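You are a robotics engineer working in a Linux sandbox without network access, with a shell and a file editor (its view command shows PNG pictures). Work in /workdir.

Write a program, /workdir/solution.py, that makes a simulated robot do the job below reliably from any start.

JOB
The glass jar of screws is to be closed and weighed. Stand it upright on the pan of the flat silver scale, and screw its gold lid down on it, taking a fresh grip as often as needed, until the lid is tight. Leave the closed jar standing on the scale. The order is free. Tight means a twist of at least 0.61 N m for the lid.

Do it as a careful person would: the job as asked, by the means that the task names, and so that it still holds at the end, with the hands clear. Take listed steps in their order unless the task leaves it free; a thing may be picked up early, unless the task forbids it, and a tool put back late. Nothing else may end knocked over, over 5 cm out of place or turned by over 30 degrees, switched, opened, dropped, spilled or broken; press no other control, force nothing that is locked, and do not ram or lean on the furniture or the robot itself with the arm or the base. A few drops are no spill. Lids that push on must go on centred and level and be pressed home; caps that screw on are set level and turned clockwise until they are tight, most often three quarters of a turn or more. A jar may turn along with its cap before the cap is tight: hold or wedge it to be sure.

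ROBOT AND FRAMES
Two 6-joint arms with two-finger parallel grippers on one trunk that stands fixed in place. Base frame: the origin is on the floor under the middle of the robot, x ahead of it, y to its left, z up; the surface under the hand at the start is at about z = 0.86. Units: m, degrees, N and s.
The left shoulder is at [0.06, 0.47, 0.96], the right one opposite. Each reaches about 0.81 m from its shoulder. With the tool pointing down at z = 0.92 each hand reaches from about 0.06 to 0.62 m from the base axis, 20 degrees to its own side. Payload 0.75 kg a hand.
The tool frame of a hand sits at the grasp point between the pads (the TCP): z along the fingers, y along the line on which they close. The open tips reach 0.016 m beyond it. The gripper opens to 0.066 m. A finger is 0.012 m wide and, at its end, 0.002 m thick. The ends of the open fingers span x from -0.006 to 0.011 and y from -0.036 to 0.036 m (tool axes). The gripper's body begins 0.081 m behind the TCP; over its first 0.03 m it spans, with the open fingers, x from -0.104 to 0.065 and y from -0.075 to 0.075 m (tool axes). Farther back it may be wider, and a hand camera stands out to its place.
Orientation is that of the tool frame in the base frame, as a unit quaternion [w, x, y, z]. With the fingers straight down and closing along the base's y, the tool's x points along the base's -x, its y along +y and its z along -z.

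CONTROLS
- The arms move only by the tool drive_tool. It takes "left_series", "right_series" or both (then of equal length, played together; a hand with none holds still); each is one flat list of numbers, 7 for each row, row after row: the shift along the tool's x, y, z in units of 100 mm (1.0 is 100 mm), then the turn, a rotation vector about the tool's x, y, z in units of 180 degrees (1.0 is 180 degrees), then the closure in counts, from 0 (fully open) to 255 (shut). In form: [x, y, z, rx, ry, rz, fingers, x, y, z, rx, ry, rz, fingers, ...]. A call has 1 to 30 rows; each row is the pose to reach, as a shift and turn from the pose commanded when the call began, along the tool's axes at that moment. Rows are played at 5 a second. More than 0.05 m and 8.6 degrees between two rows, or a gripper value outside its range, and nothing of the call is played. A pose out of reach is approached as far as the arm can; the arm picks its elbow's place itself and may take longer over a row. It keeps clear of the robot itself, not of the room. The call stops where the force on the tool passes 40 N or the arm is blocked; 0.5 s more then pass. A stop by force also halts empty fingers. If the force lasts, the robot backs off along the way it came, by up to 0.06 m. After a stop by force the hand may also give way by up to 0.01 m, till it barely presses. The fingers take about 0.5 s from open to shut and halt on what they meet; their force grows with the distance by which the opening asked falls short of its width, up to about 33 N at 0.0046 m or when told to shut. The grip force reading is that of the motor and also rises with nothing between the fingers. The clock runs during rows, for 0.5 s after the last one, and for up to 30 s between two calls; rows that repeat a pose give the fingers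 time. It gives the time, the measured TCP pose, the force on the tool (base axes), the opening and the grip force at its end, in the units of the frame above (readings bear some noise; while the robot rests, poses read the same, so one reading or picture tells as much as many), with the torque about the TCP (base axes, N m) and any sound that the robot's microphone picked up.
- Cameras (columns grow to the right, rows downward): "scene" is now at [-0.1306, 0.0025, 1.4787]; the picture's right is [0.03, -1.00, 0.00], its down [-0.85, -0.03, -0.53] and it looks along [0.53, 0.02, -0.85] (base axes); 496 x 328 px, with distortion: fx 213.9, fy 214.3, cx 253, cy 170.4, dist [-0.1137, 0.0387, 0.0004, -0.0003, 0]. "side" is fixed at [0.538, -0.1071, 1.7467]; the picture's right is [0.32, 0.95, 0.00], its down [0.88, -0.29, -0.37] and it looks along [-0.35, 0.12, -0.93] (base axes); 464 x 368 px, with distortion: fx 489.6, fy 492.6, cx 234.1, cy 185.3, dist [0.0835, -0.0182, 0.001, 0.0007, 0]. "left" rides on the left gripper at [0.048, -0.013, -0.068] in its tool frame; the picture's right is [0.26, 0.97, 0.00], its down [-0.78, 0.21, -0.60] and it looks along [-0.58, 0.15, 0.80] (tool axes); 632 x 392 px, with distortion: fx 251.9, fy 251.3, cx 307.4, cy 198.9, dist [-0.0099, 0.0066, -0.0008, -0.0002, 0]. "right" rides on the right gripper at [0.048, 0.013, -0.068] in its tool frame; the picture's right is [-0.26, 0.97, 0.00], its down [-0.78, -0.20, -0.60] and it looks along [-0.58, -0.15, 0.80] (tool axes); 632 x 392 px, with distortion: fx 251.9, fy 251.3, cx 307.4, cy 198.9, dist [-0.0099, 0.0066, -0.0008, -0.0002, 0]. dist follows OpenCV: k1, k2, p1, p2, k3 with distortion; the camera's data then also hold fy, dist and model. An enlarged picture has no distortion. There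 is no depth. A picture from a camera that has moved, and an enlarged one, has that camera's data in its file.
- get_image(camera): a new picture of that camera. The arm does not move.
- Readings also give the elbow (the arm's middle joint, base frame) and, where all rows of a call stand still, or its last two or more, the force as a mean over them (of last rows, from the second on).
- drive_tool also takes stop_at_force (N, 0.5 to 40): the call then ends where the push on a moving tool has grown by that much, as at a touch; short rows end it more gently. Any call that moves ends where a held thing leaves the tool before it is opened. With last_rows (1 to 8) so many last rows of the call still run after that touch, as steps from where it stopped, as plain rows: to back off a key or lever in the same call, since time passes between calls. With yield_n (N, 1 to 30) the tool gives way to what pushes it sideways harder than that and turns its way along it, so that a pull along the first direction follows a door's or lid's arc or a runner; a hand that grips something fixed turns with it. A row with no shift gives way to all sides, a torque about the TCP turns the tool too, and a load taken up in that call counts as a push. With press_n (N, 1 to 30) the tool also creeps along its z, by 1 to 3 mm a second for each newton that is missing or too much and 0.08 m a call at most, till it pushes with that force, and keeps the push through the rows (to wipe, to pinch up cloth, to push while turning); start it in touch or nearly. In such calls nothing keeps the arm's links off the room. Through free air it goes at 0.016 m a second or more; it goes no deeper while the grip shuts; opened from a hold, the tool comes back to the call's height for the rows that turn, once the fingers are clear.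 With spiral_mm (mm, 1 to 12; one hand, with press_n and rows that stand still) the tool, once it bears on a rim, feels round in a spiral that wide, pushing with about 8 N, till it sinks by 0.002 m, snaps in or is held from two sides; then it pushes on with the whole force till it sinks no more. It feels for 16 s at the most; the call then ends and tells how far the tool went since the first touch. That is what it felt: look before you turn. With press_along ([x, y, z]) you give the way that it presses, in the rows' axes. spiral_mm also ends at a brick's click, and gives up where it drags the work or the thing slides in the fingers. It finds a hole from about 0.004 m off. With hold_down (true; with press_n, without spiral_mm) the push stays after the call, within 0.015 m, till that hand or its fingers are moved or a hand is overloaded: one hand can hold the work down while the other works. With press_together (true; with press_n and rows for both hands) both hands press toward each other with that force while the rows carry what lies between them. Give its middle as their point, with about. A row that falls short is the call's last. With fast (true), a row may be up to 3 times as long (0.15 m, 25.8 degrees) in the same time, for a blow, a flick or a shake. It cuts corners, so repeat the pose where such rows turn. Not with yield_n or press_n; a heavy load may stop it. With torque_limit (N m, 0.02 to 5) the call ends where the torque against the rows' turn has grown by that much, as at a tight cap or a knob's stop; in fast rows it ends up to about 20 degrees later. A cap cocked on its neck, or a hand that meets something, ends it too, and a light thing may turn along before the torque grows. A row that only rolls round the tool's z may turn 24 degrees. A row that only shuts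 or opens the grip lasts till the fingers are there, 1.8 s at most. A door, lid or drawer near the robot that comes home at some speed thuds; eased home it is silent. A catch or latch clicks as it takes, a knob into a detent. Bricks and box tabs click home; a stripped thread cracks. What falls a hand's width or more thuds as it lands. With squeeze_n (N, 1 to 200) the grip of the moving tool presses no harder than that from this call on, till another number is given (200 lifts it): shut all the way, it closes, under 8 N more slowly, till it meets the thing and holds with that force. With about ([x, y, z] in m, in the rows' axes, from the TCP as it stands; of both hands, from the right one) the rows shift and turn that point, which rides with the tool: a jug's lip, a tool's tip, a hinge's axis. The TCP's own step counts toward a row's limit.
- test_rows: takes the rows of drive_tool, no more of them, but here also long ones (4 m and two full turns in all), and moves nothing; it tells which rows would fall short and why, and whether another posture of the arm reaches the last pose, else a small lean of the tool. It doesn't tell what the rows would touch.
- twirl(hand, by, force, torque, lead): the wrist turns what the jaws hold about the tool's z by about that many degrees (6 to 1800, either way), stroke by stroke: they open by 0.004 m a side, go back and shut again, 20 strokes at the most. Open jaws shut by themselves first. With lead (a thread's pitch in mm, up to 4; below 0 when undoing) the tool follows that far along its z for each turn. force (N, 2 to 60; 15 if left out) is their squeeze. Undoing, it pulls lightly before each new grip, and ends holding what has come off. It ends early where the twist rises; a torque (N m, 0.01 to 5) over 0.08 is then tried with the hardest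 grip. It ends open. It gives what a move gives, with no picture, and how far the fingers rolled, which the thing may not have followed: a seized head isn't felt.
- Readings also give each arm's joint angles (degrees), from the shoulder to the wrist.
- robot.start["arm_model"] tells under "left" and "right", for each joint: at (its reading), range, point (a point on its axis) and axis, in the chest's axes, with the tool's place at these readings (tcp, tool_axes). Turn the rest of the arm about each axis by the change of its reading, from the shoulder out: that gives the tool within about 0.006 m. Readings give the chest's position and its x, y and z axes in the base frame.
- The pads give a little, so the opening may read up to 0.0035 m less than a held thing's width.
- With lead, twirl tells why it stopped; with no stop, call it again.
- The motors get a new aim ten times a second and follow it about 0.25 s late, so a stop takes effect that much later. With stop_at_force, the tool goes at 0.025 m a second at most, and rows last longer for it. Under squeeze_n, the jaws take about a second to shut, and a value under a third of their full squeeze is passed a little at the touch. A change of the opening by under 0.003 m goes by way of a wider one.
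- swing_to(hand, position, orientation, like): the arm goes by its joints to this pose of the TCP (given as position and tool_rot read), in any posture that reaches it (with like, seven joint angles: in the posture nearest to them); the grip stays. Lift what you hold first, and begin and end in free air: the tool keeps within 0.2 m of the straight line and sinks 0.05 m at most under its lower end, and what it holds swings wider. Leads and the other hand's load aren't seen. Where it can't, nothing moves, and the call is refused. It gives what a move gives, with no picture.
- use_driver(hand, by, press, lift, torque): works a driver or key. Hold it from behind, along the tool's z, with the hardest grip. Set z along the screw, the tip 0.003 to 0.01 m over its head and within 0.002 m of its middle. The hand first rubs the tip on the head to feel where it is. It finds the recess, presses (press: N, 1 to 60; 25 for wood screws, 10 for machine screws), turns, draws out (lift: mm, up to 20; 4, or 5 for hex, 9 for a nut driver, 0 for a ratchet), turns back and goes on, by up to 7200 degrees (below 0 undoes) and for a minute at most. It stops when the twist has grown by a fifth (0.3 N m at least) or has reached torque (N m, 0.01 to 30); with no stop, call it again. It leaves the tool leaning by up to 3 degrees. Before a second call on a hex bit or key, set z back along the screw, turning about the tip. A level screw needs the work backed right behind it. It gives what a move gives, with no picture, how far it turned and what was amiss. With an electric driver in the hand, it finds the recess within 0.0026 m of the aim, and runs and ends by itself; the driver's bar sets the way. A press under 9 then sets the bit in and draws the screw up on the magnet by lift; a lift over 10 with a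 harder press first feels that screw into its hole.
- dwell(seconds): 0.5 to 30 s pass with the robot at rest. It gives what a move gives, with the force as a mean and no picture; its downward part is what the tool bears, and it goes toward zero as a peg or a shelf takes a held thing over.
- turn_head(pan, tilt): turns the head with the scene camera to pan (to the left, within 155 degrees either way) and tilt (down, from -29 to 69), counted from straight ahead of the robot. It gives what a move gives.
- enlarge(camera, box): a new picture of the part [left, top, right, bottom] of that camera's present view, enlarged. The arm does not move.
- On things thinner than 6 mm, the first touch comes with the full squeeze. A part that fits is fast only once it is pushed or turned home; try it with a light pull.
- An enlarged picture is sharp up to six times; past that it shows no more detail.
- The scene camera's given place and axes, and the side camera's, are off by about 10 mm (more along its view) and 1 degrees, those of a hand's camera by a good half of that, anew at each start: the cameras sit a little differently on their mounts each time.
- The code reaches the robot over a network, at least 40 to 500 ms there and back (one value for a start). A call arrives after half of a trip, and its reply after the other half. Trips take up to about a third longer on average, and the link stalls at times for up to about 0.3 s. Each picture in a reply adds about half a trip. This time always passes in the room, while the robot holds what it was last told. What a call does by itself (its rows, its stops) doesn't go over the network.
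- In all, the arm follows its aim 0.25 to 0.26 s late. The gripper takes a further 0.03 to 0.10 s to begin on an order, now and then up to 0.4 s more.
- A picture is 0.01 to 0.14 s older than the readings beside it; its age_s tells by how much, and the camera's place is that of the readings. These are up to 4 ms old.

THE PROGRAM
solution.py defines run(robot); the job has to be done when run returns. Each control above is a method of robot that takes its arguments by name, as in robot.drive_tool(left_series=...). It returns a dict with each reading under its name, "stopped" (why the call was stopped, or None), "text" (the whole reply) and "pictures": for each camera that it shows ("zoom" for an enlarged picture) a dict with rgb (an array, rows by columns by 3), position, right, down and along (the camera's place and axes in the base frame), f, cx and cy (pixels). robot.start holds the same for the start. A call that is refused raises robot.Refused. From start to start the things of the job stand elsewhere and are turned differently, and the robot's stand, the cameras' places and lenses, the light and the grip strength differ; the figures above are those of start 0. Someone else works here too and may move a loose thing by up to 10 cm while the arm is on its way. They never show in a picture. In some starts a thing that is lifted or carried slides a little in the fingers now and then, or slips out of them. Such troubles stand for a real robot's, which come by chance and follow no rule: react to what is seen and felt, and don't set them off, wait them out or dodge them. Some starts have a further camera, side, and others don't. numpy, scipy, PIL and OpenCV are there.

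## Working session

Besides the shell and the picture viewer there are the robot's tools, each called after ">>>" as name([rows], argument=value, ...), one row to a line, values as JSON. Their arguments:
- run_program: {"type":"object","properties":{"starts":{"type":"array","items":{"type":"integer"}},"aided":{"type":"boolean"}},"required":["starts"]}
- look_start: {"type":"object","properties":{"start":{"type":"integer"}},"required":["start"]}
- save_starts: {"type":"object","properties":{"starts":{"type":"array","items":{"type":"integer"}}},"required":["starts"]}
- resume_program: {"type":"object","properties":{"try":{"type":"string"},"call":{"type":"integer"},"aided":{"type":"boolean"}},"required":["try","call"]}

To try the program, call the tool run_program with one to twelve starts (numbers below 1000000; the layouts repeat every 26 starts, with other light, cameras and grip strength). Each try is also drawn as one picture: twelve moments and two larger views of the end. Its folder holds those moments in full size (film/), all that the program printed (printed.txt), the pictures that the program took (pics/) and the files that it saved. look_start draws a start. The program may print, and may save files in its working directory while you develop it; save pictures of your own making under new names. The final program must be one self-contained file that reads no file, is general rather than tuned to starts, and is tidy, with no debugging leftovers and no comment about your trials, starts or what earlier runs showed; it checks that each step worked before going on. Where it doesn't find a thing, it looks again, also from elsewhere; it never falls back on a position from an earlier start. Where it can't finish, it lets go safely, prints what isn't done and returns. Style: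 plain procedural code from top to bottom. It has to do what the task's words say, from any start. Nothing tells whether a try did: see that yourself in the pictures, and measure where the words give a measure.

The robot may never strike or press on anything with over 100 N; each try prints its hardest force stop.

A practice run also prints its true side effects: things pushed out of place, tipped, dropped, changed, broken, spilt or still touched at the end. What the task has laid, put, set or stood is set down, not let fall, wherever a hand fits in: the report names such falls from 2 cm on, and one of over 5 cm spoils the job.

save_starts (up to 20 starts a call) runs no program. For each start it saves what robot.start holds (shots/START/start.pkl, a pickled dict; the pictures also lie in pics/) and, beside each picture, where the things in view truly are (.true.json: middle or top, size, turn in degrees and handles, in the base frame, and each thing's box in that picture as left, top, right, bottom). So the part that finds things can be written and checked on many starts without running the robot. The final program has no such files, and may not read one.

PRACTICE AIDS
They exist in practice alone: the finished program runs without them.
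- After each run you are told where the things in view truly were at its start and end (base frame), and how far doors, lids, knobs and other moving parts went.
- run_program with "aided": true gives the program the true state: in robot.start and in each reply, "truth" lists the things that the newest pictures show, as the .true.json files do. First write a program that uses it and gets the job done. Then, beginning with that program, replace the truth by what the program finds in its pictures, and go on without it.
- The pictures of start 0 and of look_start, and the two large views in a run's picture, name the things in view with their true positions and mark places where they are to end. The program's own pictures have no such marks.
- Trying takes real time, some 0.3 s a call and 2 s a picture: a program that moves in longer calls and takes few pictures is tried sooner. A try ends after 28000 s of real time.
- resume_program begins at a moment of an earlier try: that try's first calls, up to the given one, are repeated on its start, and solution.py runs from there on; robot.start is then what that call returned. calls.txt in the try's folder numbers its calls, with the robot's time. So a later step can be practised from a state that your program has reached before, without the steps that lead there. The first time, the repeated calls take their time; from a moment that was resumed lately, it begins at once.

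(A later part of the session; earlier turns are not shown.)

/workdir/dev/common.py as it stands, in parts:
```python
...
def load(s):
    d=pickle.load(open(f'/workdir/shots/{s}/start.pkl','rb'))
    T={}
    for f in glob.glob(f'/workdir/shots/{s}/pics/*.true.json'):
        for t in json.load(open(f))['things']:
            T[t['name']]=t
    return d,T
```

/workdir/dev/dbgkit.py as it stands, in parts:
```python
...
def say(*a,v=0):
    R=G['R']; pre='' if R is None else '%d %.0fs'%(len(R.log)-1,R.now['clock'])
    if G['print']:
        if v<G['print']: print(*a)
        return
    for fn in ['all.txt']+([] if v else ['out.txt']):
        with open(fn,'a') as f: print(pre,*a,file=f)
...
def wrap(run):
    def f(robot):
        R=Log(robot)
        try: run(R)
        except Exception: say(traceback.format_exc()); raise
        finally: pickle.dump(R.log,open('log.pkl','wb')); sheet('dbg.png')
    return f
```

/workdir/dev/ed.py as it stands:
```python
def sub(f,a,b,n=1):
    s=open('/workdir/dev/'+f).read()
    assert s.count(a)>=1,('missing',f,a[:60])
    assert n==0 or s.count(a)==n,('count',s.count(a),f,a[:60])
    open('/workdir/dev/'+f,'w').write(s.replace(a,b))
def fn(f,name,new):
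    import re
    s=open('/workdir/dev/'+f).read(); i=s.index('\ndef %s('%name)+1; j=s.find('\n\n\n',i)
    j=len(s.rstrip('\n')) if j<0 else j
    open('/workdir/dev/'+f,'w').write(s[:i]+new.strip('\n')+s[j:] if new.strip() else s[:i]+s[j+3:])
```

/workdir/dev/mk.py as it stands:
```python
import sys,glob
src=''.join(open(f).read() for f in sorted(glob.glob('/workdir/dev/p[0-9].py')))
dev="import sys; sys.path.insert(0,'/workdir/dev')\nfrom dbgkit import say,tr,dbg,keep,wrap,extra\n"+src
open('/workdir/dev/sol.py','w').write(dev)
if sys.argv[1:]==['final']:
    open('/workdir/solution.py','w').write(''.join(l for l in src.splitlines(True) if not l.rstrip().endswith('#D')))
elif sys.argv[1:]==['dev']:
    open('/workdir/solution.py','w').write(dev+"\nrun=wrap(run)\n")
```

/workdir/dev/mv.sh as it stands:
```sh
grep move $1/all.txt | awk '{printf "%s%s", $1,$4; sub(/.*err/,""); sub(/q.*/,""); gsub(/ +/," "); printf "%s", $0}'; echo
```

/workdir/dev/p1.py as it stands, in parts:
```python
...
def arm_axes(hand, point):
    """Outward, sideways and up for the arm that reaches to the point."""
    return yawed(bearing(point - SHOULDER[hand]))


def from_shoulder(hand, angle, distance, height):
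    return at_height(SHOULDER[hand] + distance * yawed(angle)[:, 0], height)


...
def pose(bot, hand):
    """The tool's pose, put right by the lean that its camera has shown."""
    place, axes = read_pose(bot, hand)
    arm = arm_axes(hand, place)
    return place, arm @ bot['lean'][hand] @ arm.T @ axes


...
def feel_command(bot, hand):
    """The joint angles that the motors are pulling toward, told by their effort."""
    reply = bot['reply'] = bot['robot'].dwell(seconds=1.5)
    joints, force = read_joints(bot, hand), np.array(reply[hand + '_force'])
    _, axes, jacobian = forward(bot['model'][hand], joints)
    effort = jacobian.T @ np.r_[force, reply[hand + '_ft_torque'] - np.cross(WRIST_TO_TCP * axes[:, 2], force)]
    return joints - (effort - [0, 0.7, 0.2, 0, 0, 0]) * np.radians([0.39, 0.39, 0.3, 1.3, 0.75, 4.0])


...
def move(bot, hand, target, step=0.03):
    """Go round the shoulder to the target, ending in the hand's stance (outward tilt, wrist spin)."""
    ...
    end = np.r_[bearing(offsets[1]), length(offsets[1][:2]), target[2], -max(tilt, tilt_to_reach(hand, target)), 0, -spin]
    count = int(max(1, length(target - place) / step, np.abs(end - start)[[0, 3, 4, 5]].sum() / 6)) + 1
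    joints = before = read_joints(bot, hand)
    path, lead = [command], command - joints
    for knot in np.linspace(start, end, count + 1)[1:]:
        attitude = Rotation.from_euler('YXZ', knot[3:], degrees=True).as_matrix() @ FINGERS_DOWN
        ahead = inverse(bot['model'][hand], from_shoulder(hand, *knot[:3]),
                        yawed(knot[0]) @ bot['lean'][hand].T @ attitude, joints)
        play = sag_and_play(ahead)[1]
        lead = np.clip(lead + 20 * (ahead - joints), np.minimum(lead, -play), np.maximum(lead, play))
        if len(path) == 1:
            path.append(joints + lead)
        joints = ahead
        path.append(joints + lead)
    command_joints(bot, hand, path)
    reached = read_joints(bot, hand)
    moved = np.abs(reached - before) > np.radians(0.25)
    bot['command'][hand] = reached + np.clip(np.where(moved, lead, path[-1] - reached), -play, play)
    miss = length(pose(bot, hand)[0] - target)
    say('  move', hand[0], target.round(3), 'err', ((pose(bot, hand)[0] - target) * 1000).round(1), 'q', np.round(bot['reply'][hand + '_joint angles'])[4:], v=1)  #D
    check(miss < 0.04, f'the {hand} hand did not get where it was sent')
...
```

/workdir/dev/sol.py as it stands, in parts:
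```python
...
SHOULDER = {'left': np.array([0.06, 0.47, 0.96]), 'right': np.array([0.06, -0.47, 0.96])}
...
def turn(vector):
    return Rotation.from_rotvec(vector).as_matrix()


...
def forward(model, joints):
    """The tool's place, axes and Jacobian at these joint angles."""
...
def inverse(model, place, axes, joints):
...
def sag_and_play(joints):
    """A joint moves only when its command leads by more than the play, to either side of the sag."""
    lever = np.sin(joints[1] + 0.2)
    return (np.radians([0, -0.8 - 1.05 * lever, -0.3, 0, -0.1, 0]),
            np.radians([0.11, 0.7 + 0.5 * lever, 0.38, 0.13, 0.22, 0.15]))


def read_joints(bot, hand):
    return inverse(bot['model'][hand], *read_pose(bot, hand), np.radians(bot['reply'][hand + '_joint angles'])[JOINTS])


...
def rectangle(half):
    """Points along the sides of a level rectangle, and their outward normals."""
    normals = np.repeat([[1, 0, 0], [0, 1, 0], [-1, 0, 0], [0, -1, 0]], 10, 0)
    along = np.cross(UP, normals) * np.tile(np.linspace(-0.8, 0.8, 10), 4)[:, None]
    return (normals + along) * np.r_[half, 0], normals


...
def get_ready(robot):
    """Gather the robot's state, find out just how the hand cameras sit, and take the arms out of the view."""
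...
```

```bash
cd /workdir; sed -n '/tighten/,$p' runs/012_start10/all.txt | grep -v "^[0-9]* [0-9]*s     [a-z]" | cut -c1-150 | sed -n '/look l/,/TROUBLE/p' | head -70; bash dev/mv.sh runs/012_start2 | cut -c1-1500
```

```text
180 250s look l [ 0.4135 -0.1064  0.9487] [-1.1  0.6] seen 0.76 rel [  95.1 -112.6    4.6]
181 252s   move l [ 0.382 -0.055  0.949] err [ 1.2  1.6 -0.3] q [ -3. -25.   6.]
182 252s look l [ 0.4091 -0.1066  0.9476] [-0.2 -0.1] seen 0.86 rel [ 25.7 -52.9  -0.8]
183 254s   move l [ 0.406 -0.101  0.948] err [-1.5  0.1 -1.8] q [ -2. -18.   5.]
184 256s   move l [ 0.406 -0.101  0.948] err [ 0.3 -1.3  1.1] q [ -5. -18.   8.]
185 257s   move l [ 0.406 -0.101  0.948] err [ 0.3 -0.1 -1.8] q [ -5. -18.   8.]
186 258s   move l [ 0.406 -0.101  0.948] err [ 1.2  0.5 -1.2] q [ -3. -18.   6.]
187 260s   move l [ 0.406 -0.101  0.948] err [-0.2 -0.1 -1.1] q [ -3. -18.   6.]
188 260s look l [ 0.4083 -0.1084  0.9477] [ 0.5 -0.1] seen 0.80 rel [ 2.6 -6.9  1.2]
189 261s   move l [ 0.405 -0.103  0.948] err [-1.   0.1  0.2] q [ -5. -18.   7.]
190 261s look l [ 0.4079 -0.1085  0.9477] [0.1 0. ] seen 0.87 rel [ 3.7 -5.3 -0.2]
191 263s   move l [ 0.405 -0.103  0.936] err [-0.4 -0.6  2.9] q [ -5. -19.   8.]
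192 264s   move l [ 0.405 -0.103  0.936] err [ 0.6  0.6 -0.6] q [ -4. -19.   7.]
193 266s   move l [ 0.405 -0.103  0.936] err [ 0.1  0.3 -1. ] q [ -3. -19.   7.]
194 267s   move l [ 0.405 -0.103  0.936] err [-0.2 -0.5  0.3] q [ -4. -20.   7.]
195 269s   move l [ 0.405 -0.103  0.914] err [-0.2 -1.2  1.8] q [ -4. -22.   7.]
196 270s   move l [ 0.405 -0.103  0.914] err [-0.4 -0.6 -0.1] q [ -4. -22.   8.]
197 272s fingers left 255 0.0577 32.6 
197 272s       T jar [0.401, -0.112, 0.907] y138.0 t0 z[0.86, 0.953] lid [0.401, -0.112, 0.949] y-31.0 t0 z[0.942, 0.957]
198 274s relax left [ 0.12  1.18  0.34  0.03 -0.43  0.04]
200 278s   move l [ 0.405 -0.104  0.951] err [ 0.   2.  -8.7] q [ -4. -17.   7.]
201 279s   move l [ 0.405 -0.104  0.951] err [-0.8 -0.5 -4.4] q [ -6. -17.   9.]
202 280s   move l [ 0.405 -0.104  0.951] err [1.1 0.2 0.2] q [ -4. -18.   7.]
203 285s   move l [0.429 0.202 0.951] err [-0.3 -3.4  5.5] q [ -3. -41.   6.]
204 286s   move l [0.429 0.202 0.943] err [-0.9 -0.9  6. ] q [ -2. -41.   6.]
205 287s   move l [0.429 0.202 0.943] err [-0.2 -0.4  4.5] q [ -4. -42.   6.]
206 289s   move l [0.429 0.202 0.943] err [ 1.4 -1.2  4. ] q [ -2. -41.   5.]
207 290s   move l [0.429 0.202 0.943] err [ 1.5 -0.7  4. ] q [ -4. -42.   6.]
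208 292s   move l [0.429 0.202 0.943] err [1.5 0.  4.2] q [ -3. -42.   6.]
209 293s   move l [0.429 0.202 0.94 ] err [ 0.9 -0.7  7.2] q [ -2. -42.   4.]
209 293s    lower [ 0.9 -0.7 16.4]
210 295s relax left [-0.24  2.48  1.62 -0.14 -0.13 -0.85]
212 299s relax left [-0.17  0.53 -0.05  0.05  0.28 -0.02]
214 301s fingers left 0 0.0658 0.0 
215 303s   move l [0.406 0.219 0.983] err [-0.2  0.6 -3.4] q [ -4. -34.   6.]
216 305s   move l [0.358 0.254 0.998] err [1.2 0.6 1. ] q [ -3. -29.   6.]
217 306s   move l [0.368 0.247 1.01 ] err [-2.7 -1.4 -0.3] q [ -5. -26.   8.]
218 308s   move l [0.436 0.333 1.03 ] err [-1.6  0.3 -0.8] q [ -4. -22.   7.]
221 309s scale (array([0.366, 0.266, 0.878]), 24) 0.78
225 309s found scene capped jar [0.43  0.163 0.86 ] 0.97
227 309s       T jar [0.445, 0.179, 0.906] y159.0 t0 z[0.86, 0.953] lid [0.445, 0.179, 0.949] y-10.0 t0 z[0.942, 0.957]
227 309s place for jar [ 0.3   -0.055  0.86 ] margin 0.041 room 0.075
228 316s   move r [0.43  0.163 1.03 ] err [-7.5  2.   1.8] q [-1. 37.  0.]
229 316s look r [0.4477 0.1888 0.9437] [0. 0.] seen 0.32 rel [ 24.7  23.6 -88.1]
229 316s TROUBLE the right hand does not find the jar where it was
2r [ 0.1 -0.8 3.5] 14r [-1.8 1.7 -1.1] 16r [ 1.2 -0.5 -0.7] 18r [-0.6 -0.6 -1.9] 19r [-0.2 -0.3 2.1] 20r [ 0.6 0.2 -1.2] 22r [-1.1 -1.2 2.4] 23r [0.3 1.9 1.5] 25r [-0.3 0.1 2.4] 27r [ 0.3 -0. -0.5] 29r [-0.1 0.2 -1.1] 30r [-0.4 0.1 0.3] 33r [ -1.3 -1.9 -11.1] 34r [-0.1 2.7 6.8] 35r [ 1.6 -0.5 0.1] 39l [ 1.7 1.9 -0.1] 40l [-3.9 -0.1 3. ] 42l [ 0.4 -1.6 -1.8] 44l [-1.6 -0.3 0.7] 45l [ 0.5 -0.2 -0.3] 47l [ 0.9 0.1 -1.1] 48l [-0.9 -0.4 -1.2] 49l [0.5 0.1 0.2] 51l [1.6 0.3 4.3] 52l [ 0.9 0.6 -0.9] 53l [-1.4 -1.1 -0.8] 54l [-0.2 0.2 -2.6] 55l [ 1.2 0.8 -1. ] 56l [-1.7 -0.7 3.2] 57l [-0.4 -0.6 -2.9] 58l [-0.5 -0.8 -0.1] 63r [-0.5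 -2.1 1.1] 64r [-1. 0.4 0. ] 67r [ 1.3 -0.1 -1.2] 68r [ 0.2 -0.3 1. ] 69r [-0. 0.2 0.9] 70r [-0.2 0.2 -1.6] 71r [-0.7 -0.1 -0.4] 72r [ 1.8 -0.2 1. ] 73r [-0.1 -0.3 -0.5] 82r [0.2 0.5 5.5] 84r [-0.5 1.1 0.1] 85r [ 0.5 -0.2 -0.2] 91r [-1.1 0.9 1.3] 93r [ 1.7 -0.9 -0. ] 94r [-0.4 0.6 1.7] 95r [ 0. 0.2 -0.1] 106r [1. 0.4 0.7] 107r [ 2.2 0.3 -2.4] 108r [-2.7 0.6 2.2] 109r [-0.8 -2.1 0.3] 113l [-1.8 -1.9 -2.1] 114l [-1.5 1.1 1.3] 115l [ 0.2 -2.5 0.9] 116l [-3.2 3.4 7.6] 127l [ 1.2 1.2 -6.2] 128l [-1.1 -1. 2.5] 130l [ 0.8 -0.8 1.7] 132l [-1. 0.1 0.5] 134l [-0.1 -0.9 1. ] 135l [-0. 0.7 -3. ] 136l [ 0.8 -0.6 0.6] 138l [ 1.1 -0.4 0.6] 139l [ 0.3 1.2 -2.6] 140l [-0.7 0.7 -3.4] 141l [-1.2 -2.2 2.2] 142l [-1.4 -0.1 0.5] 143l [2. 1.2 3.2] 144l [-0.9 -0.3 -2.2] 145l [ 0.2 0.4 -3.2] 146l [0.9 0.7 0.3] 150l [ 0.9 -0.2 5.2] 151l [-0.3 -1.1 6.8] 152l [0.9 0.1 0.9] 153l [-1.6 -
```

View /workdir/runs/012_start10/film.png

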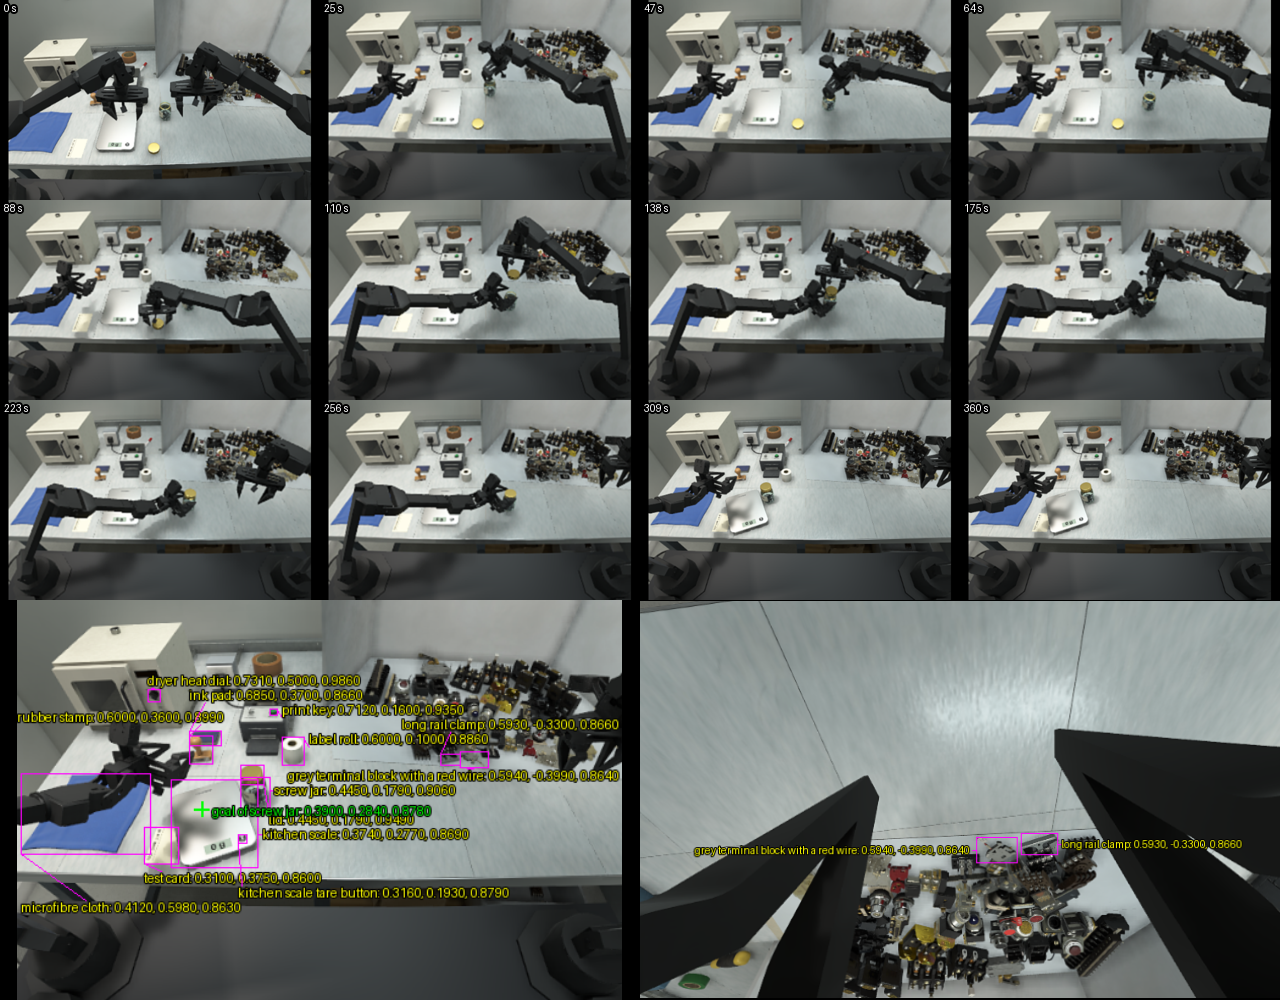

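```bash
cd /workdir; cat > dev/rd.py <<'E'
import pickle,sys,re
L=pickle.load(open('/workdir/runs/'+sys.argv[1]+'/log.pkl','rb')); h=sys.argv[2]
for i in range(int(sys.argv[3]),int(sys.argv[4])+1):
    n,k,r=L[i]
    if 'clock' in r: print(i,n[:5],r['clock'],r[h+'_position'],'w',r[h+'_gripper_width'],r[h+'_grasp_force'],'F',r[h+'_force'],'M',r[h+'_ft_torque'],[l[:130] for l in r['text'].split('\n') if not re.match(r'(left_|right_|chest|head|clock|\w+ joints allow)',l)])
E
python3 dev/rd.py 012_start10 left 197 213; grep -n "fingers left\|lower" runs/012_start2/out.txt runs/012_start16/out.txt; python3 dev/rd.py 012_start2 left 147 163
```

```text
197 drive 271.8 [0.4051, -0.1035, 0.9133] w 0.0577 32.6 F [2.1, -0.7, 6.0] M [0.49, 0.28, -0.04] []
198 dwell 273.9 [0.4051, -0.1034, 0.9133] w 0.0577 32.9 F [0.8, 0.0, 6.1] M [0.5, 0.28, -0.01] []
199 drive 275.1 [0.4051, -0.1035, 0.9133] w 0.0577 32.7 F [-2.9, 1.7, 0.3] M [-0.33, -0.14, 0.0] []
200 drive 277.5 [0.4051, -0.1015, 0.9426] w 0.0489 31.1 F [0.6, -1.1, -10.4] M [-0.33, -0.18, 0.02] []
201 drive 278.9 [0.4043, -0.104, 0.9469] w 0.0489 32.1 F [-0.9, 1.9, -10.0] M [0.33, 0.24, 0.07] []
202 drive 280.3 [0.4062, -0.1033, 0.9515] w 0.0489 31.7 F [12.6, -19.6, -10.1] M [0.17, 0.04, -0.01] []
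203 drive 284.6 [0.4287, 0.199, 0.9568] w 0.0489 31.5 F [13.8, -14.0, -9.3] M [0.06, 0.24, -0.01] []
204 drive 286.0 [0.4281, 0.2015, 0.9493] w 0.0489 31.5 F [3.0, -5.2, 6.9] M [-0.16, -0.03, -0.04] []
205 drive 287.4 [0.4288, 0.202, 0.9478] w 0.0489 31.6 F [-9.3, 1.9, 11.4] M [0.21, 0.55, 0.07] []
206 drive 288.8 [0.4304, 0.2012, 0.9473] w 0.0489 31.2 F [-10.1, 3.6, 10.5] M [-0.21, 0.1, 0.1] []
207 drive 290.2 [0.4305, 0.2017, 0.9473] w 0.0489 30.6 F [1.8, -8.0, 16.8] M [-0.05, 0.41, 0.08] []
208 drive 291.6 [0.4305, 0.2024, 0.9475] w 0.0489 31.5 F [4.6, -4.8, 10.3] M [-0.81, -0.57, -0.07] []
209 drive 293.2 [0.4299, 0.2017, 0.9477] w 0.0489 31.2 F [5.6, -6.8, 24.0] M [-0.06, 0.27, 0.01] []
210 dwell 295.3 [0.4296, 0.2019, 0.9476] w 0.0489 31.7 F [3.8, -5.5, 23.1] M [-0.08, 0.27, -0.02] []
211 drive 296.5 [0.4304, 0.2015, 0.9477] w 0.0489 30.6 F [-5.1, 2.6, -1.1] M [-0.2, -0.26, -0.08] []
212 dwell 298.6 [0.4306, 0.2016, 0.9476] w 0.0489 31.1 F [-3.6, 0.8, 0.6] M [-0.24, -0.29, -0.06] []
213 drive 299.8 [0.4307, 0.2016, 0.9477] w 0.0489 31.0 F [1.0, -1.8, 0.3] M [0.09, 0.32, 0.09] []
runs/012_start2/out.txt:24:59 73s fingers left 255 0.0587 32.9 
runs/012_start2/out.txt:51:112 161s fingers left 0 0.066 0.1 
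runs/012_start2/out.txt:60:147 201s fingers left 255 0.0591 32.2 
runs/012_start2/out.txt:62:155 216s    lower [1.9 1.3 9.4]
runs/012_start2/out.txt:63:156 217s    lower [-0.3 -0.1  0.9]
runs/012_start2/out.txt:64:157 219s    lower [ 0.6 -0.2  0.4]
runs/012_start2/out.txt:65:162 226s fingers left 0 0.066 0.1 
runs/012_start16/out.txt:15:30 34s    lower [-0.4 -0.3  6.8]
runs/012_start16/out.txt:16:31 36s    lower [0.3 0.6 0.4]
runs/012_start16/out.txt:17:32 38s    lower [ 0.9  0.7 -0.8]
runs/012_start16/out.txt:39:97 121s fingers left 255 0.0575 32.9 
runs/012_start16/out.txt:73:164 238s fingers left 0 0.0659 0.0 
runs/012_start16/out.txt:81:199 280s fingers left 255 0.0575 33.0 
runs/012_start16/out.txt:83:205 292s    lower [ 0.2 -0.9  9.1]
runs/012_start16/out.txt:84:206 294s    lower [1.2 0.6 2.3]
runs/012_start16/out.txt:85:207 296s    lower [ 0.2  0.2 -0.5]
runs/012_start16/out.txt:86:208 297s    lower [ 0.6 -0.3 -0.8]
runs/012_start16/out.txt:87:213 305s fingers left 0 0.0659 0.1 
147 drive 201.2 [0.3559, -0.1449, 0.9173] w 0.0591 32.2 F [9.2, -16.8, -0.2] M [0.46, 0.18, -0.09] []
148 dwell 203.3 [0.3558, -0.1449, 0.9174] w 0.0594 32.7 F [8.7, -13.6, -0.5] M [0.38, 0.15, -0.06] []
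149 drive 204.4 [0.3574, -0.1439, 0.9175] w 0.0594 32.9 F [-6.7, 11.0, 0.3] M [-0.38, -0.11, 0.05] []
150 drive 206.2 [0.3583, -0.1441, 0.9607] w 0.0594 32.7 F [-2.5, 3.3, -12.3] M [-0.38, -0.15, 0.02] []
151 drive 207.6 [0.3571, -0.145, 0.9623] w 0.0594 32.6 F [0.8, -3.2, 3.1] M [0.28, 0.15, 0.08] []
152 drive 208.9 [0.3583, -0.1438, 0.9564] w 0.0594 32.5 F [0.6, -3.0, 3.7] M [0.08, 0.11, 0.03] []
153 drive 212.9 [0.4011, 0.1496, 0.9563] w 0.0594 32.8 F [9.7, -11.5, -9.4] M [0.28, 0.35, 0.07] []
154 drive 214.3 [0.403, 0.1508, 0.949] w 0.0594 33.1 F [2.0, -4.0, 6.3] M [0.31, 0.38, 0.04] []
155 drive 215.8 [0.4046, 0.1521, 0.9449] w 0.0594 32.5 F [2.2, 0.2, 4.1] M [-0.05, -0.08, -0.06] []
156 drive 217.4 [0.4024, 0.1507, 0.9364] w 0.0594 33.6 F [2.7, -3.0, 6.6] M [0.27, 0.37, 0.06] []
157 drive 219.0 [0.4033, 0.1506, 0.9359] w 0.0594 33.2 F [-3.2, 3.4, 11.6] M [0.34, 0.43, -0.07] []
158 dwell 221.0 [0.4033, 0.1506, 0.9359] w 0.0594 33.2 F [-2.6, 4.3, 11.1] M [0.31, 0.29, -0.1] []
159 drive 222.2 [0.4033, 0.1508, 0.9361] w 0.0594 33.3 F [4.4, -4.8, 2.2] M [0.33, 0.33, -0.03] []
160 dwell 224.2 [0.4031, 0.151, 0.9361] w 0.0594 33.1 F [4.2, -2.3, 2.4] M [0.3, 0.32, -0.09] []
161 drive 225.4 [0.4033, 0.1514, 0.9361] w 0.0594 33.4 F [-2.3, 0.8, -6.9] M [-0.42, -0.32, 0.11] []
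162 drive 226.3 [0.403, 0.1515, 0.9343] w 0.066 0.1 F [-1.2, 0.7, -5.2] M [-0.29, -0.27, -0.01] []
163 drive 228.5 [0.3807, 0.1703, 0.9697] w 0.066 0.1 F [9.2, -10.8, -8.1] M [-0.28, -0.32, 0.03] []
```

```bash
cd /workdir/dev; cat > an4.py <<'E'
import sys,pickle,glob
from sol import *
np.set_printoptions(precision=2,suppress=True,linewidth=200)
W=420;H=300; img=np.full((H*2,W*4,3),255,np.uint8)
for fi,f in enumerate(sorted(glob.glob(sys.argv[1]+'/log.pkl'))):
  L=pickle.load(open(f,'rb')); M=L[0][2]['arm_model']; bot={'model':M}; C=None; D=[]; h='left'; q0=None
  for i,(n,k,r) in enumerate(L):
    if n=='swing_to': C=(np.array(k['position']),Rotation.from_quat(np.roll(k['orientation'],-1)).as_matrix())
    elif n=='drive_tool' and 'left_series' in k:
        row=np.array(k[h+'_series'][-7:]); p,R=C; C=(p+R@row[:3]/10,R@turn(row[3:6]*np.pi))
    else: continue
    bot['reply']=r; q=read_joints(bot,h); c=inverse(M[h],*C,q); s,pl=sag_and_play(q)
    if q0 is not None and r['left_gripper_width']>.064: D.append(np.degrees(np.r_[q-q0,c-q-s,pl]))
    q0=q
  D=np.array(D)
  for a,j in enumerate([0,1,2,4]):
    for b,sc in enumerate([1,6]):
      cv2.line(img,(a*W,b*H+H//2),(a*W+W,b*H+H//2),(0,0,0)); cv2.line(img,(a*W+W//2,b*H),(a*W+W//2,b*H+H),(0,0,0)); cv2.rectangle(img,(a*W,b*H),(a*W+W,b*H+H),(0,0,0))
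      for sg in(-1,1): cv2.line(img,(a*W,b*H+H//2+sg*50),(a*W+W,b*H+H//2+sg*50),(200,200,200))
      for d in D: cv2.circle(img,(int(a*W+W/2+np.clip(d[j]/sc,-1,1)*W*.48),int(b*H+H/2-np.clip(d[6+j]/d[12+j],-3,3)*50)),2,[(255,0,0),(0,150,0),(0,0,255)][fi%3],-1)
cv2.imwrite('a.png',img[:H])
E
python3 an4.py '../runs/012_start*'
```

```text
(no output)
```

View /workdir/dev/a.png

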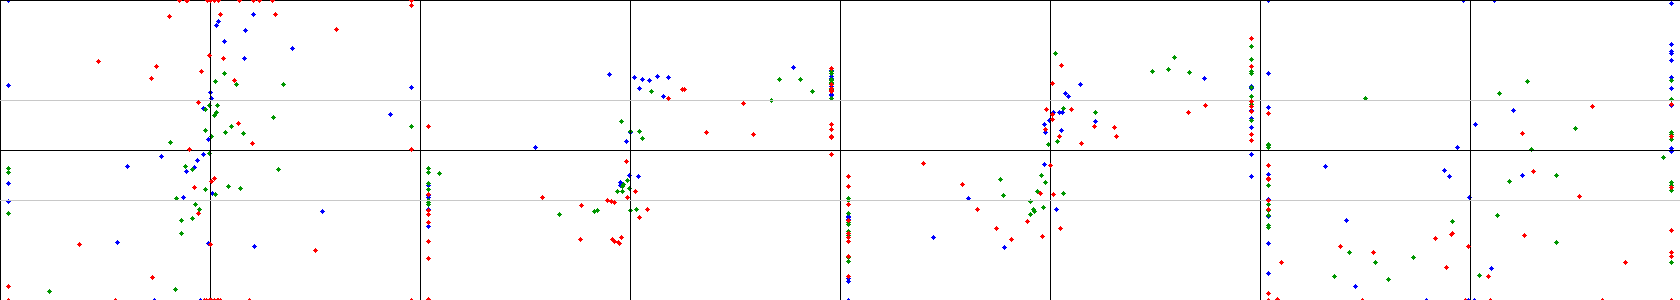

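```bash
cd /workdir; for s in 2 10 16; do echo == $s; sed -n '/press/,/fingers left 0/p' runs/012_start$s/out.txt | grep -v "fingers right 0" | cut -c1-140 | sed 's/  */ /g'; done
```

```text
== 2
74 93s press {'press_n': 4} []
75 93s look r [ 0.372 -0.1455 0.9532] [-0.2 -0.3] seen 0.92 rel [ -0.4 -0. -11.6]
75 93s T jar [0.37, -0.143, 0.908] y29.0 t1 z[0.861, 0.955] lid [0.37, -0.144, 0.954] y-105.0 t1 z[0.946, 0.962]
75 93s over collar [-1.1 -0. 16.4] [-0.9 -0.1 16.5]
78 100s stroke 153.9 M 0.09 -0.15 0.0587 0.0495 [ 0.3737 -0.145 0.9624] 
78 100s T jar [0.373, -0.141, 0.907] y30.0 t1 z[0.86, 0.954] lid [0.373, -0.142, 0.951] y164.0 t1 z[0.943, 0.96]
83 108s look r [ 0.3737 -0.1453 0.9525] [-0. -0.] seen 0.88 rel [ 1.5 -0.3 -17.7]
86 113s fingers right 255 0.0492 32.7 
87 117s stroke 153.8 M 0.09 -0.09 0.0587 0.0492 [ 0.376 -0.1442 0.9607] 
87 117s T jar [0.376, -0.14, 0.907] y30.0 t0 z[0.86, 0.954] lid [0.376, -0.14, 0.95] y74.0 t0 z[0.943, 0.958]
92 125s look r [ 0.3737 -0.1448 0.951 ] [-0. 0.1] seen 0.90 rel [ 1.1 -0.4 -14.3]
96 131s fingers right 255 0.0495 32.8 
97 134s stroke 134.3 M -0.5 0.45 0.0584 0.0495 [ 0.3756 -0.1446 0.9597] stopped in row 14 (right hand): the torque grew by the amount asked
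98 135s tighten 134.6 M 0.32 -0.21 0.0584 0.0495 
99 136s tighten 138.6 M 0.44 -0.28 0.0584 0.0492 
100 138s tighten 141.4 M 0.64 -0.55 0.0584 0.0488 
101 139s tighten 145.1 M 0.77 -0.66 0.0584 0.0488 
102 140s tighten 148.9 M 0.91 -0.74 0.0584 0.0488 
102 140s T jar [0.374, -0.14, 0.907] y31.0 t0 z[0.86, 0.953] lid [0.374, -0.14, 0.949] y-2.0 t0 z[0.942, 0.957]
112 161s fingers left 0 0.066 0.1 
== 10
113 142s press {'press_n': 4} []
114 142s look r [ 0.406 -0.1161 0.9608] [0. 0.2] seen 0.73 rel [ -1.8 0.7 -11.7]
114 142s T jar [0.404, -0.115, 0.906] y143.0 t0 z[0.86, 0.953] lid [0.404, -0.114, 0.961] y-112.0 t1 z[0.953, 0.968]
114 142s over collar [-0.4 0.2 22.6] [-0.9 0.5 23.7]
115 148s press {'press_n': 8, 'spiral_mm': 5} ['the right tool went since the first touch: [-0.0033, -0.0038, -0.0082]', 'stopped in row 12 
116 148s look r [ 0.4034 -0.1196 0.9523] [-0.3 -0. ] seen 0.89 rel [ -1.3 0.9 -12.1]
116 148s T jar [0.401, -0.117, 0.907] y143.0 t1 z[0.86, 0.954] lid [0.401, -0.118, 0.952] y-112.0 t1 z[0.944, 0.961]
116 148s over collar [-3.4 -3.3 14.5] [-3.5 -3. 15.2]
119 155s stroke 150.0 M 0.05 -0.05 0.0572 0.0491 [ 0.4035 -0.1206 0.9633] 
119 155s T jar [0.403, -0.116, 0.907] y143.0 t1 z[0.86, 0.954] lid [0.403, -0.117, 0.951] y159.0 t1 z[0.943, 0.959]
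124 164s look r [ 0.4056 -0.1185 0.9511] [-0.2 -0.1] seen 0.91 rel [ 0.8 1.4 -15. ]
126 168s fingers right 255 0.0497 32.8 
127 171s stroke 149.8 M 0.09 -0.06 0.0572 0.0494 [ 0.4058 -0.1182 0.961 ] 
127 171s T jar [0.405, -0.115, 0.907] y144.0 t0 z[0.86, 0.953] lid [0.405, -0.114, 0.95] y70.0 t0 z[0.943, 0.958]
132 180s look r [ 0.4046 -0.1181 0.9499] [-0.2 -0.1] seen 0.88 rel [ -1.7 -1. -16.4]
135 184s fingers right 255 0.0494 33.0 
136 188s stroke 144.6 M -0.31 0.2 0.0572 0.0494 [ 0.4056 -0.1181 0.9609] stopped in row 15 (right hand): the torque grew by the amount aske
137 189s tighten 145.5 M 0.49 -0.39 0.0569 0.0494 
138 190s tighten 149.0 M 0.6 -0.48 0.0567 0.0494 
138 190s T jar [0.404, -0.114, 0.907] y142.0 t1 z[0.86, 0.954] lid [0.404, -0.114, 0.95] y-19.0 t1 z[0.941, 0.958]
143 200s look r [ 0.4074 -0.1155 0.949 ] [ 0. -0.] seen 0.92 rel [ 1.4 -0.1 -17.8]
149 208s fingers right 255 0.0494 32.6 
150 210s tighten 62.0 M 0.69 -0.52 0.0567 0.0494 
151 211s tighten 66.3 M 0.67 -0.49 0.0567 0.0494 
152 212s tighten 69.5 M 0.82 -0.68 0.0564 0.0494 
153 213s tighten 72.8 M 1.03 -0.82 0.0564 0.0494 
153 213s T jar [0.403, -0.113, 0.908] y138.0 t1 z[0.861, 0.955] lid [0.403, -0.112, 0.95] y-31.0 t1 z[0.942, 0.958]
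163 232s fingers left 0 0.066 0.2 
== 16
110 139s press {'press_n': 4} []
111 139s look r [ 0.3591 -0.1682 0.9597] [-0.2 -0. ] seen 0.63 rel [-0.1 0.3 -9.4]
111 139s T jar [0.356, -0.171, 0.907] y44.0 t0 z[0.86, 0.953] lid [0.357, -0.17, 0.961] y-23.0 t2 z[0.953, 0.97]
111 139s over collar [ 0.6 0.8 24.1] [ 0.4 1.5 24.7]
112 146s press {'press_n': 8, 'spiral_mm': 5} ['the right tool went since the first touch: [-0.0028, -0.0037, -0.0089]', 'stopped in row 12 
113 146s look r [ 0.3568 -0.1717 0.9508] [-0.3 -0.2] seen 0.87 rel [ 0.2 0.3 -9.3]
113 146s T jar [0.355, -0.172, 0.907] y43.0 t2 z[0.859, 0.955] lid [0.355, -0.174, 0.953] y-23.0 t2 z[0.944, 0.961]
113 146s over collar [-1.9 -2.5 15.1] [-1.8 -2. 15.8]
116 154s stroke 154.9 M 0.1 -0.17 0.0575 0.0487 [ 0.358 -0.171 0.9591] 
116 154s T jar [0.358, -0.171, 0.907] y43.0 t2 z[0.859, 0.955] lid [0.358, -0.172, 0.952] y-111.0 t2 z[0.943, 0.96]
121 163s look r [ 0.358 -0.1713 0.9498] [-0.3 -0.2] seen 0.91 rel [ -0.9 -0.9 -20.3]
127 171s fingers right 255 0.0498 32.9 
128 176s stroke 154.6 M 0.11 -0.01 0.0575 0.0498 [ 0.3597 -0.1702 0.961 ] 
128 176s T jar [0.36, -0.17, 0.906] y43.0 t0 z[0.86, 0.953] lid [0.359, -0.17, 0.95] y160.0 t0 z[0.943, 0.958]
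133 185s look r [ 0.3601 -0.1697 0.9484] [-0.2 -0.1] seen 0.92 rel [ 1.2 1.6 -20.2]
138 192s fingers right 255 0.0487 32.9 
139 197s stroke 153.9 M 0.2 -0.17 0.0575 0.0487 [ 0.3602 -0.171 0.958 ] 
139 197s T jar [0.36, -0.17, 0.907] y43.0 t1 z[0.86, 0.953] lid [0.36, -0.17, 0.949] y72.0 t1 z[0.942, 0.957]
144 205s look r [ 0.3589 -0.1702 0.9473] [-0.2 -0. ] seen 0.93 rel [ -3.7 -5.2 -22.5]
150 214s fingers right 255 0.0498 33.2 
151 216s stroke 75.0 M -0.65 0.59 0.0575 0.0498 [ 0.3616 -0.1703 0.9602] stopped in row 3 (right hand): the torque grew by the amount asked
152 217s tighten 75.2 M 0.18 -0.13 0.0575 0.0498 
153 218s tighten 77.0 M 0.71 -0.57 0.0575 0.0498 
154 219s tighten 80.9 M 0.92 -0.73 0.0575 0.0498 
154 219s T jar [0.358, -0.171, 0.907] y43.0 t0 z[0.86, 0.953] lid [0.358, -0.171, 0.949] y57.0 t0 z[0.942, 0.957]
164 238s fingers left 0 0.0659 0.0 
```

```bash
cd /workdir; python3 dev/rd.py 012_start16 right 139 150; sed -n '/^139/,/^150/p' runs/012_start16/all.txt | grep "move\|relax"; python3 -c "
import pickle,numpy as np
np.set_printoptions(precision=2,suppress=True)
L=pickle.load(open('runs/012_start16/log.pkl','rb'))
for i in (141,143): print((np.reshape(L[i][1]['right_series'],(-1,7))*[100,100,100,180,180,180,1])[[0,1,2,-1]])"
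```

```text
139 drive 197.0 [0.3602, -0.171, 0.958] w 0.0487 32.9 F [4.6, 4.3, 14.1] M [-0.54, 0.05, 0.2] []
140 dwell 199.1 [0.3602, -0.171, 0.9579] w 0.0487 33.4 F [2.8, 2.4, 13.8] M [-0.42, 0.07, 0.23] []
141 drive 200.3 [0.3611, -0.1705, 0.9583] w 0.0487 32.8 F [2.6, 3.2, -7.2] M [-0.16, 0.23, 0.02] []
142 drive 201.3 [0.3622, -0.1696, 0.9618] w 0.0657 0.0 F [1.5, 1.7, -5.1] M [-0.2, 0.2, 0.01] []
143 drive 205.4 [0.3626, -0.165, 0.9698] w 0.0657 0.0 F [-6.3, -6.4, -4.5] M [0.2, -0.2, -0.04] []
145 drive 207.1 [0.3604, -0.1722, 0.9618] w 0.0657 0.0 F [0.2, -0.6, 3.4] M [0.31, -0.17, 0.03] []
146 drive 208.5 [0.3603, -0.1709, 0.9589] w 0.0657 0.0 F [-9.7, -10.5, -1.8] M [-0.16, 0.29, -0.01] []
147 drive 209.9 [0.3595, -0.1698, 0.9583] w 0.0657 0.1 F [8.3, 9.7, -0.1] M [-0.13, -0.09, 0.02] []
148 drive 211.4 [0.3588, -0.1716, 0.9582] w 0.0657 0.0 F [11.2, 12.3, -0.5] M [0.27, -0.12, -0.07] []
149 drive 212.8 [0.3607, -0.1701, 0.9601] w 0.0657 0.1 F [-10.1, -10.1, -3.8] M [0.23, -0.25, 0.03] []
150 drive 214.3 [0.3609, -0.1704, 0.9603] w 0.0498 33.2 F [-10.1, -10.3, -0.2] M [0.27, -0.36, 0.02] []
140 199s relax right [-0.04  2.12  1.24  0.38 -0.26  0.97]
143 205s   move r [ 0.36 -0.17  0.96] err [2.5 4.7 9.9] q [-2. 74. 67.]
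145 207s   move r [ 0.359 -0.171  0.959] err [ 0.9 -1.3  3. ] q [-1. 75. 66.]
146 208s   move r [ 0.359 -0.171  0.959] err [ 0.8 -0.   0.1] q [-2. 75. 66.]
147 210s   move r [ 0.359 -0.171  0.959] err [ 0.   1.1 -0.5] q [-1. 74. 66.]
148 211s   move r [ 0.359 -0.171  0.959] err [-0.7 -0.7 -0.6] q [-1. 75. 66.]
149 213s   move r [ 0.359 -0.171  0.959] err [1.2 0.8 1.3] q [-1. 75. 66.]
[[  2.1    1.78 -10.81  -0.83   1.3   -0.52 255.  ]
 [  3.94   3.44 -21.74  -1.67   2.59  -1.04 255.  ]
 [  3.94   3.44 -21.74  -1.67   2.59  -1.04 255.  ]
 [  3.94   3.44 -21.74  -1.67   2.59  -1.04 255.  ]]
[[  3.4    0.83   0.99  -0.01   0.02  -0.13   0.  ]
 [  3.35   0.69   1.11   0.05  -0.04  -5.98   0.  ]
 [  3.53   0.13   1.2    0.11  -0.1  -11.89   0.  ]
 [  2.8   -1.65   2.8    1.42  -0.22 -87.9    0.  ]]
```

```bash
cd /workdir/dev; cat > an5.py <<'E'
import sys,pickle,glob
from sol import *
np.set_printoptions(precision=2,suppress=True,linewidth=200)
for fi,f in enumerate(sorted(glob.glob(sys.argv[1]+'/log.pkl'))):
  L=[l for l in pickle.load(open(f,'rb')) if 'clock' in l[2]]; M=L[0][2]['arm_model']; bot={'model':M}
  for h in SHOULDER:
    def st(r):
        bot['reply']=r; q=read_joints(bot,h); F=np.array(r[h+'_force']); _,A,J=forward(M[h],q)
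        return q,J.T@np.r_[F,r[h+'_ft_torque']-np.cross(.2*A[:,2],F)]
    D=[]
    for (n0,k0,r0),(n,k,r) in zip(L,L[1:]):
        if n!='drive_tool' or list(k)!=[h+'_series']: continue
        q0,t0=st(r0); q1,t1=st(r)
        if np.abs(q1-q0).max()>.1: continue
        row=np.array(k[h+'_series'][-7:]); p,R,_=forward(M[h],q0); c=inverse(M[h],p+R@row[:3]/10,R@turn(row[3:6]*np.pi),q0)
        D.append(np.r_[np.degrees(c-q1),t1-t0])
    D=np.array(D); k=np.array([-(D[:,j]@D[:,j])/(D[:,j]@D[:,6+j]) for j in range(6)]); k2=np.array([-(D[:,6+j]@D[:,j])/(D[:,6+j]@D[:,6+j]) for j in range(6)])
    print(f[8:20],h,len(D),k,k2,'res',(D[:,:6]+k2*D[:,6:]).std(0))
E
python3 an5.py '../runs/012_start*'
```

```text
012_start10/ left 34 [  1.11   0.42   0.23 -67.77   1.54  33.37] [ 0.12  0.4   0.2  -0.92  0.35  1.7 ] res [0.16 0.19 0.17 0.7  0.34 0.61]
012_start10/ right 66 [0.39 0.42 0.46 4.   1.61 4.21] [0.18 0.34 0.15 0.47 0.27 3.68] res [0.11 0.38 0.38 0.16 0.33 0.27]
012_start16/ left 35 [   0.36    0.38    0.31 -112.82    1.17   95.76] [ 0.11  0.35  0.28 -0.51  0.5   0.54] res [0.09 0.3  0.17 0.81 0.28 0.73]
012_start16/ right 59 [0.53 0.33 0.23 3.25 2.   4.39] [0.22 0.3  0.19 0.66 0.41 3.69] res [0.12 0.29 0.22 0.18 0.26 0.31]
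012_start2/l left 40 [  0.41   0.38   0.23 150.37   1.71 -98.23] [ 0.17  0.34  0.18  0.31  0.25 -0.65] res [0.11 0.37 0.23 0.61 0.34 0.59]
012_start2/l right 35 [0.88 0.39 0.2  8.86 1.12 4.34] [0.13 0.33 0.15 0.18 0.27 4.04] res [0.13 0.3  0.21 0.18 0.22 0.23]
```

```bash
cd /workdir/dev; python3 - <<'E'
from ed import *
sub('p1.py','[0.39, 0.39, 0.3, 1.3, 0.75, 4.0]','[0.25, 0.34, 0.2, 0.8, 0.5, 4.0]')
E
python3 mk.py; python3 - <<'E'
s=open('sol.py').read()
s=s.replace("""            path.append(joints + lead)
        joints = ahead""","""            path += list(np.linspace(command, joints + lead, V['n']+1)[1:])
        joints = ahead""").replace("play = sag_and_play(ahead)[1]","play = sag_and_play(ahead)[1]*V['g']").replace("20 * (ahead","V['k'] * (ahead")
s+='''
V={'n':1,'g':1,'k':20}
def main(robot):
    bot=get_ready(robot); rng=np.random.default_rng(0)
    for h,P in (('right',from_shoulder('right',20,.46,.99)),('left',from_shoulder('left',-55,.66,.96))):
        if h=='right': bot['stance'][h]=(0,60)
        move(bot,h,P)
        for n,g,k in ((1,1,20),(4,1,20),(1,.8,20),(4,.8,20),(1,1,7),(4,1.15,20)):
            V.update(n=n,g=g,k=k); E=[]; rng=np.random.default_rng(0)
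            for i in range(10):
                T=P+rng.normal(0,.003,3); e=[]
                for j in range(3):
                    move(bot,h,T,.012); e.append(arm_axes(h,T).T@(pose(bot,h)[0]-T)*1000)
                E.append(e)
            say(h,n,g,k,np.sqrt((np.array(E)**2).mean(0)).round(1).tolist())
run=wrap(main)
'''
open('/workdir/solution.py','w').write(s)
E
```

```text
(no output)
```

>>> run_program(starts=[5], aided=true)

```text
start 5: the program ran to its end; ended at 650 s after 366 calls; force stops 0; side effects: none; picture: runs/013_start5/film.png
truly, at the start (base frame, m): screw jar middle [0.328, -0.248, 0.906], turned 25.0 degrees; kitchen scale pan top [0.418, 0.1, 0.878], turned -90.0 degrees; microfibre cloth middle [0.412, 0.498, 0.863], its own corners [[0.287, 0.626, 0.863], [0.282, 0.382, 0.864], [0.529, 0.376, 0.863], [0.533, 0.619, 0.864]], 100% lying open; test card middle [0.31, 0.275, 0.86], turned 0.0 degrees; long rail clamp middle [0.593, -0.43, 0.866], turned -90.0 degrees; short rail clamp middle [0.595, -0.403, 0.866], turned -81.0 degrees; dryer door middle [0.729, 0.548, 0.988], turned to 0.0 degrees (shut 0.0, open 110.0); dryer heat dial middle [0.731, 0.4, 0.986], turned to -50.0 degrees (shut -50.0, open 50.0); relay socket middle [0.644, -0.439, 0.899], turned 117.0 degrees; relay socket middle [0.632, -0.423, 0.885], turned -70.0 degrees; rubber stamp middle [0.6, 0.26, 0.899], turned -80.0 degrees; relay socket middle [0.618, -0.355, 0.869], turned -89.0 degrees; grey terminal block with a red wire middle [0.594, -0.499, 0.864], turned -90.0 degrees; relay socket middle [0.637, -0.361, 0.885], turned -50.0 degrees; relay socket middle [0.63, -0.419, 0.869], turned -67.0 degrees; relay socket middle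 [0.667, -0.363, 0.897], turned -106.0 degrees
truly, at the end (base frame, m): screw jar middle [0.328, -0.248, 0.906], turned 25.0 degrees; kitchen scale pan top [0.418, 0.1, 0.878], turned -90.0 degrees; lid middle [0.3, -0.07, 0.867], turned -90.0 degrees; relay socket middle [0.618, -0.355, 0.869], turned -89.0 degrees; kitchen scale tare button middle [0.314, 0.045, 0.879], slid to -0.0 (shut 0.0, open 0.002); short rail clamp middle [0.595, -0.403, 0.866], turned -81.0 degrees; relay socket middle [0.637, -0.361, 0.885], turned -50.0 degrees; long rail clamp middle [0.593, -0.43, 0.866], turned -90.0 degrees; label roll middle [0.6, 0.0, 0.886], turned -90.0 degrees; kitchen scale middle [0.4, 0.1, 0.869], turned -90.0 degrees; relay socket middle [0.667, -0.363, 0.897], turned -106.0 degrees; relay socket middle [0.632, -0.423, 0.885], turned -70.0 degrees; relay socket middle [0.63, -0.419, 0.869], turned -67.0 degrees; relay socket middle [0.644, -0.439, 0.899], turned 117.0 degrees; relay socket middle [0.668, -0.354, 0.869], turned -89.0 degrees; grey push button cap middle [0.691, -0.394, 0.877], slid to -0.0 (shut 0.0, open 0.005)
truly, parts that move: dryer door turns from 0 (shut) to 110 (open) degrees: 0 at the start, 0 to 0 on the way, 0 at the end; dryer heat dial turns from -50 (shut) to 50 (open) degrees: -50 at the start, -50 to -50 on the way, -50 at the end; dryer heat switch turns from -25 (shut) to 25 (open) degrees: -25 at the start, -25 to -25 on the way, -25 at the end; kitchen scale tare button slides from 0 (shut) to 2 (open) mm: -0 at the start, -0 to -0 on the way, -0 at the end; print key slides from 0 (shut) to 4 (open) mm: -0 at the start, -0 to -0 on the way, -0 at the end; grey push button cap slides from 0 (shut) to 5 (open) mm: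 -0 at the start, -0 to -0 on the way, -0 at the end
```

```bash
cd /workdir; cat runs/013_start5/out.txt
```

```text
0 0s mount left [ 5.   0.2 -7.1] [-0.1  0.2  0.4] 1.0
0 0s mount right [-5.4 -0.6  8.9] [-0.1  0.6 -0.5] 0.96875
34 55s right 1 1 20 [[1.1, 0.8, 1.5], [1.1, 0.6, 1.2], [1.0, 0.7, 1.7]]
64 116s right 4 1 20 [[0.9, 1.4, 1.9], [0.7, 0.7, 0.8], [0.9, 0.8, 1.1]]
94 160s right 1 0.8 20 [[1.1, 1.3, 3.8], [0.6, 0.5, 1.4], [1.2, 0.6, 1.6]]
124 222s right 4 0.8 20 [[0.9, 0.7, 3.6], [0.8, 0.7, 0.8], [0.6, 0.6, 1.3]]
154 266s right 1 1 7 [[1.4, 1.2, 2.5], [0.9, 0.7, 1.7], [0.9, 0.7, 1.5]]
184 327s right 4 1.15 20 [[0.9, 0.9, 1.0], [0.5, 0.8, 0.8], [0.8, 0.6, 1.1]]
216 377s left 1 1 20 [[0.6, 1.4, 2.9], [0.6, 1.0, 1.6], [0.3, 1.2, 0.7]]
246 439s left 4 1 20 [[0.7, 1.3, 3.2], [0.4, 1.0, 1.5], [0.6, 1.0, 1.4]]
276 483s left 1 0.8 20 [[0.7, 1.5, 3.1], [0.4, 1.4, 2.2], [0.5, 1.0, 1.8]]
306 545s left 4 0.8 20 [[1.1, 1.4, 3.3], [0.4, 0.8, 3.0], [0.4, 1.5, 1.6]]
336 588s left 1 1 7 [[0.8, 1.2, 3.0], [0.5, 1.3, 1.8], [0.6, 0.9, 1.1]]
366 650s left 4 1.15 20 [[0.9, 1.2, 1.7], [0.6, 1.2, 1.3], [0.7, 1.2, 2.0]]
```

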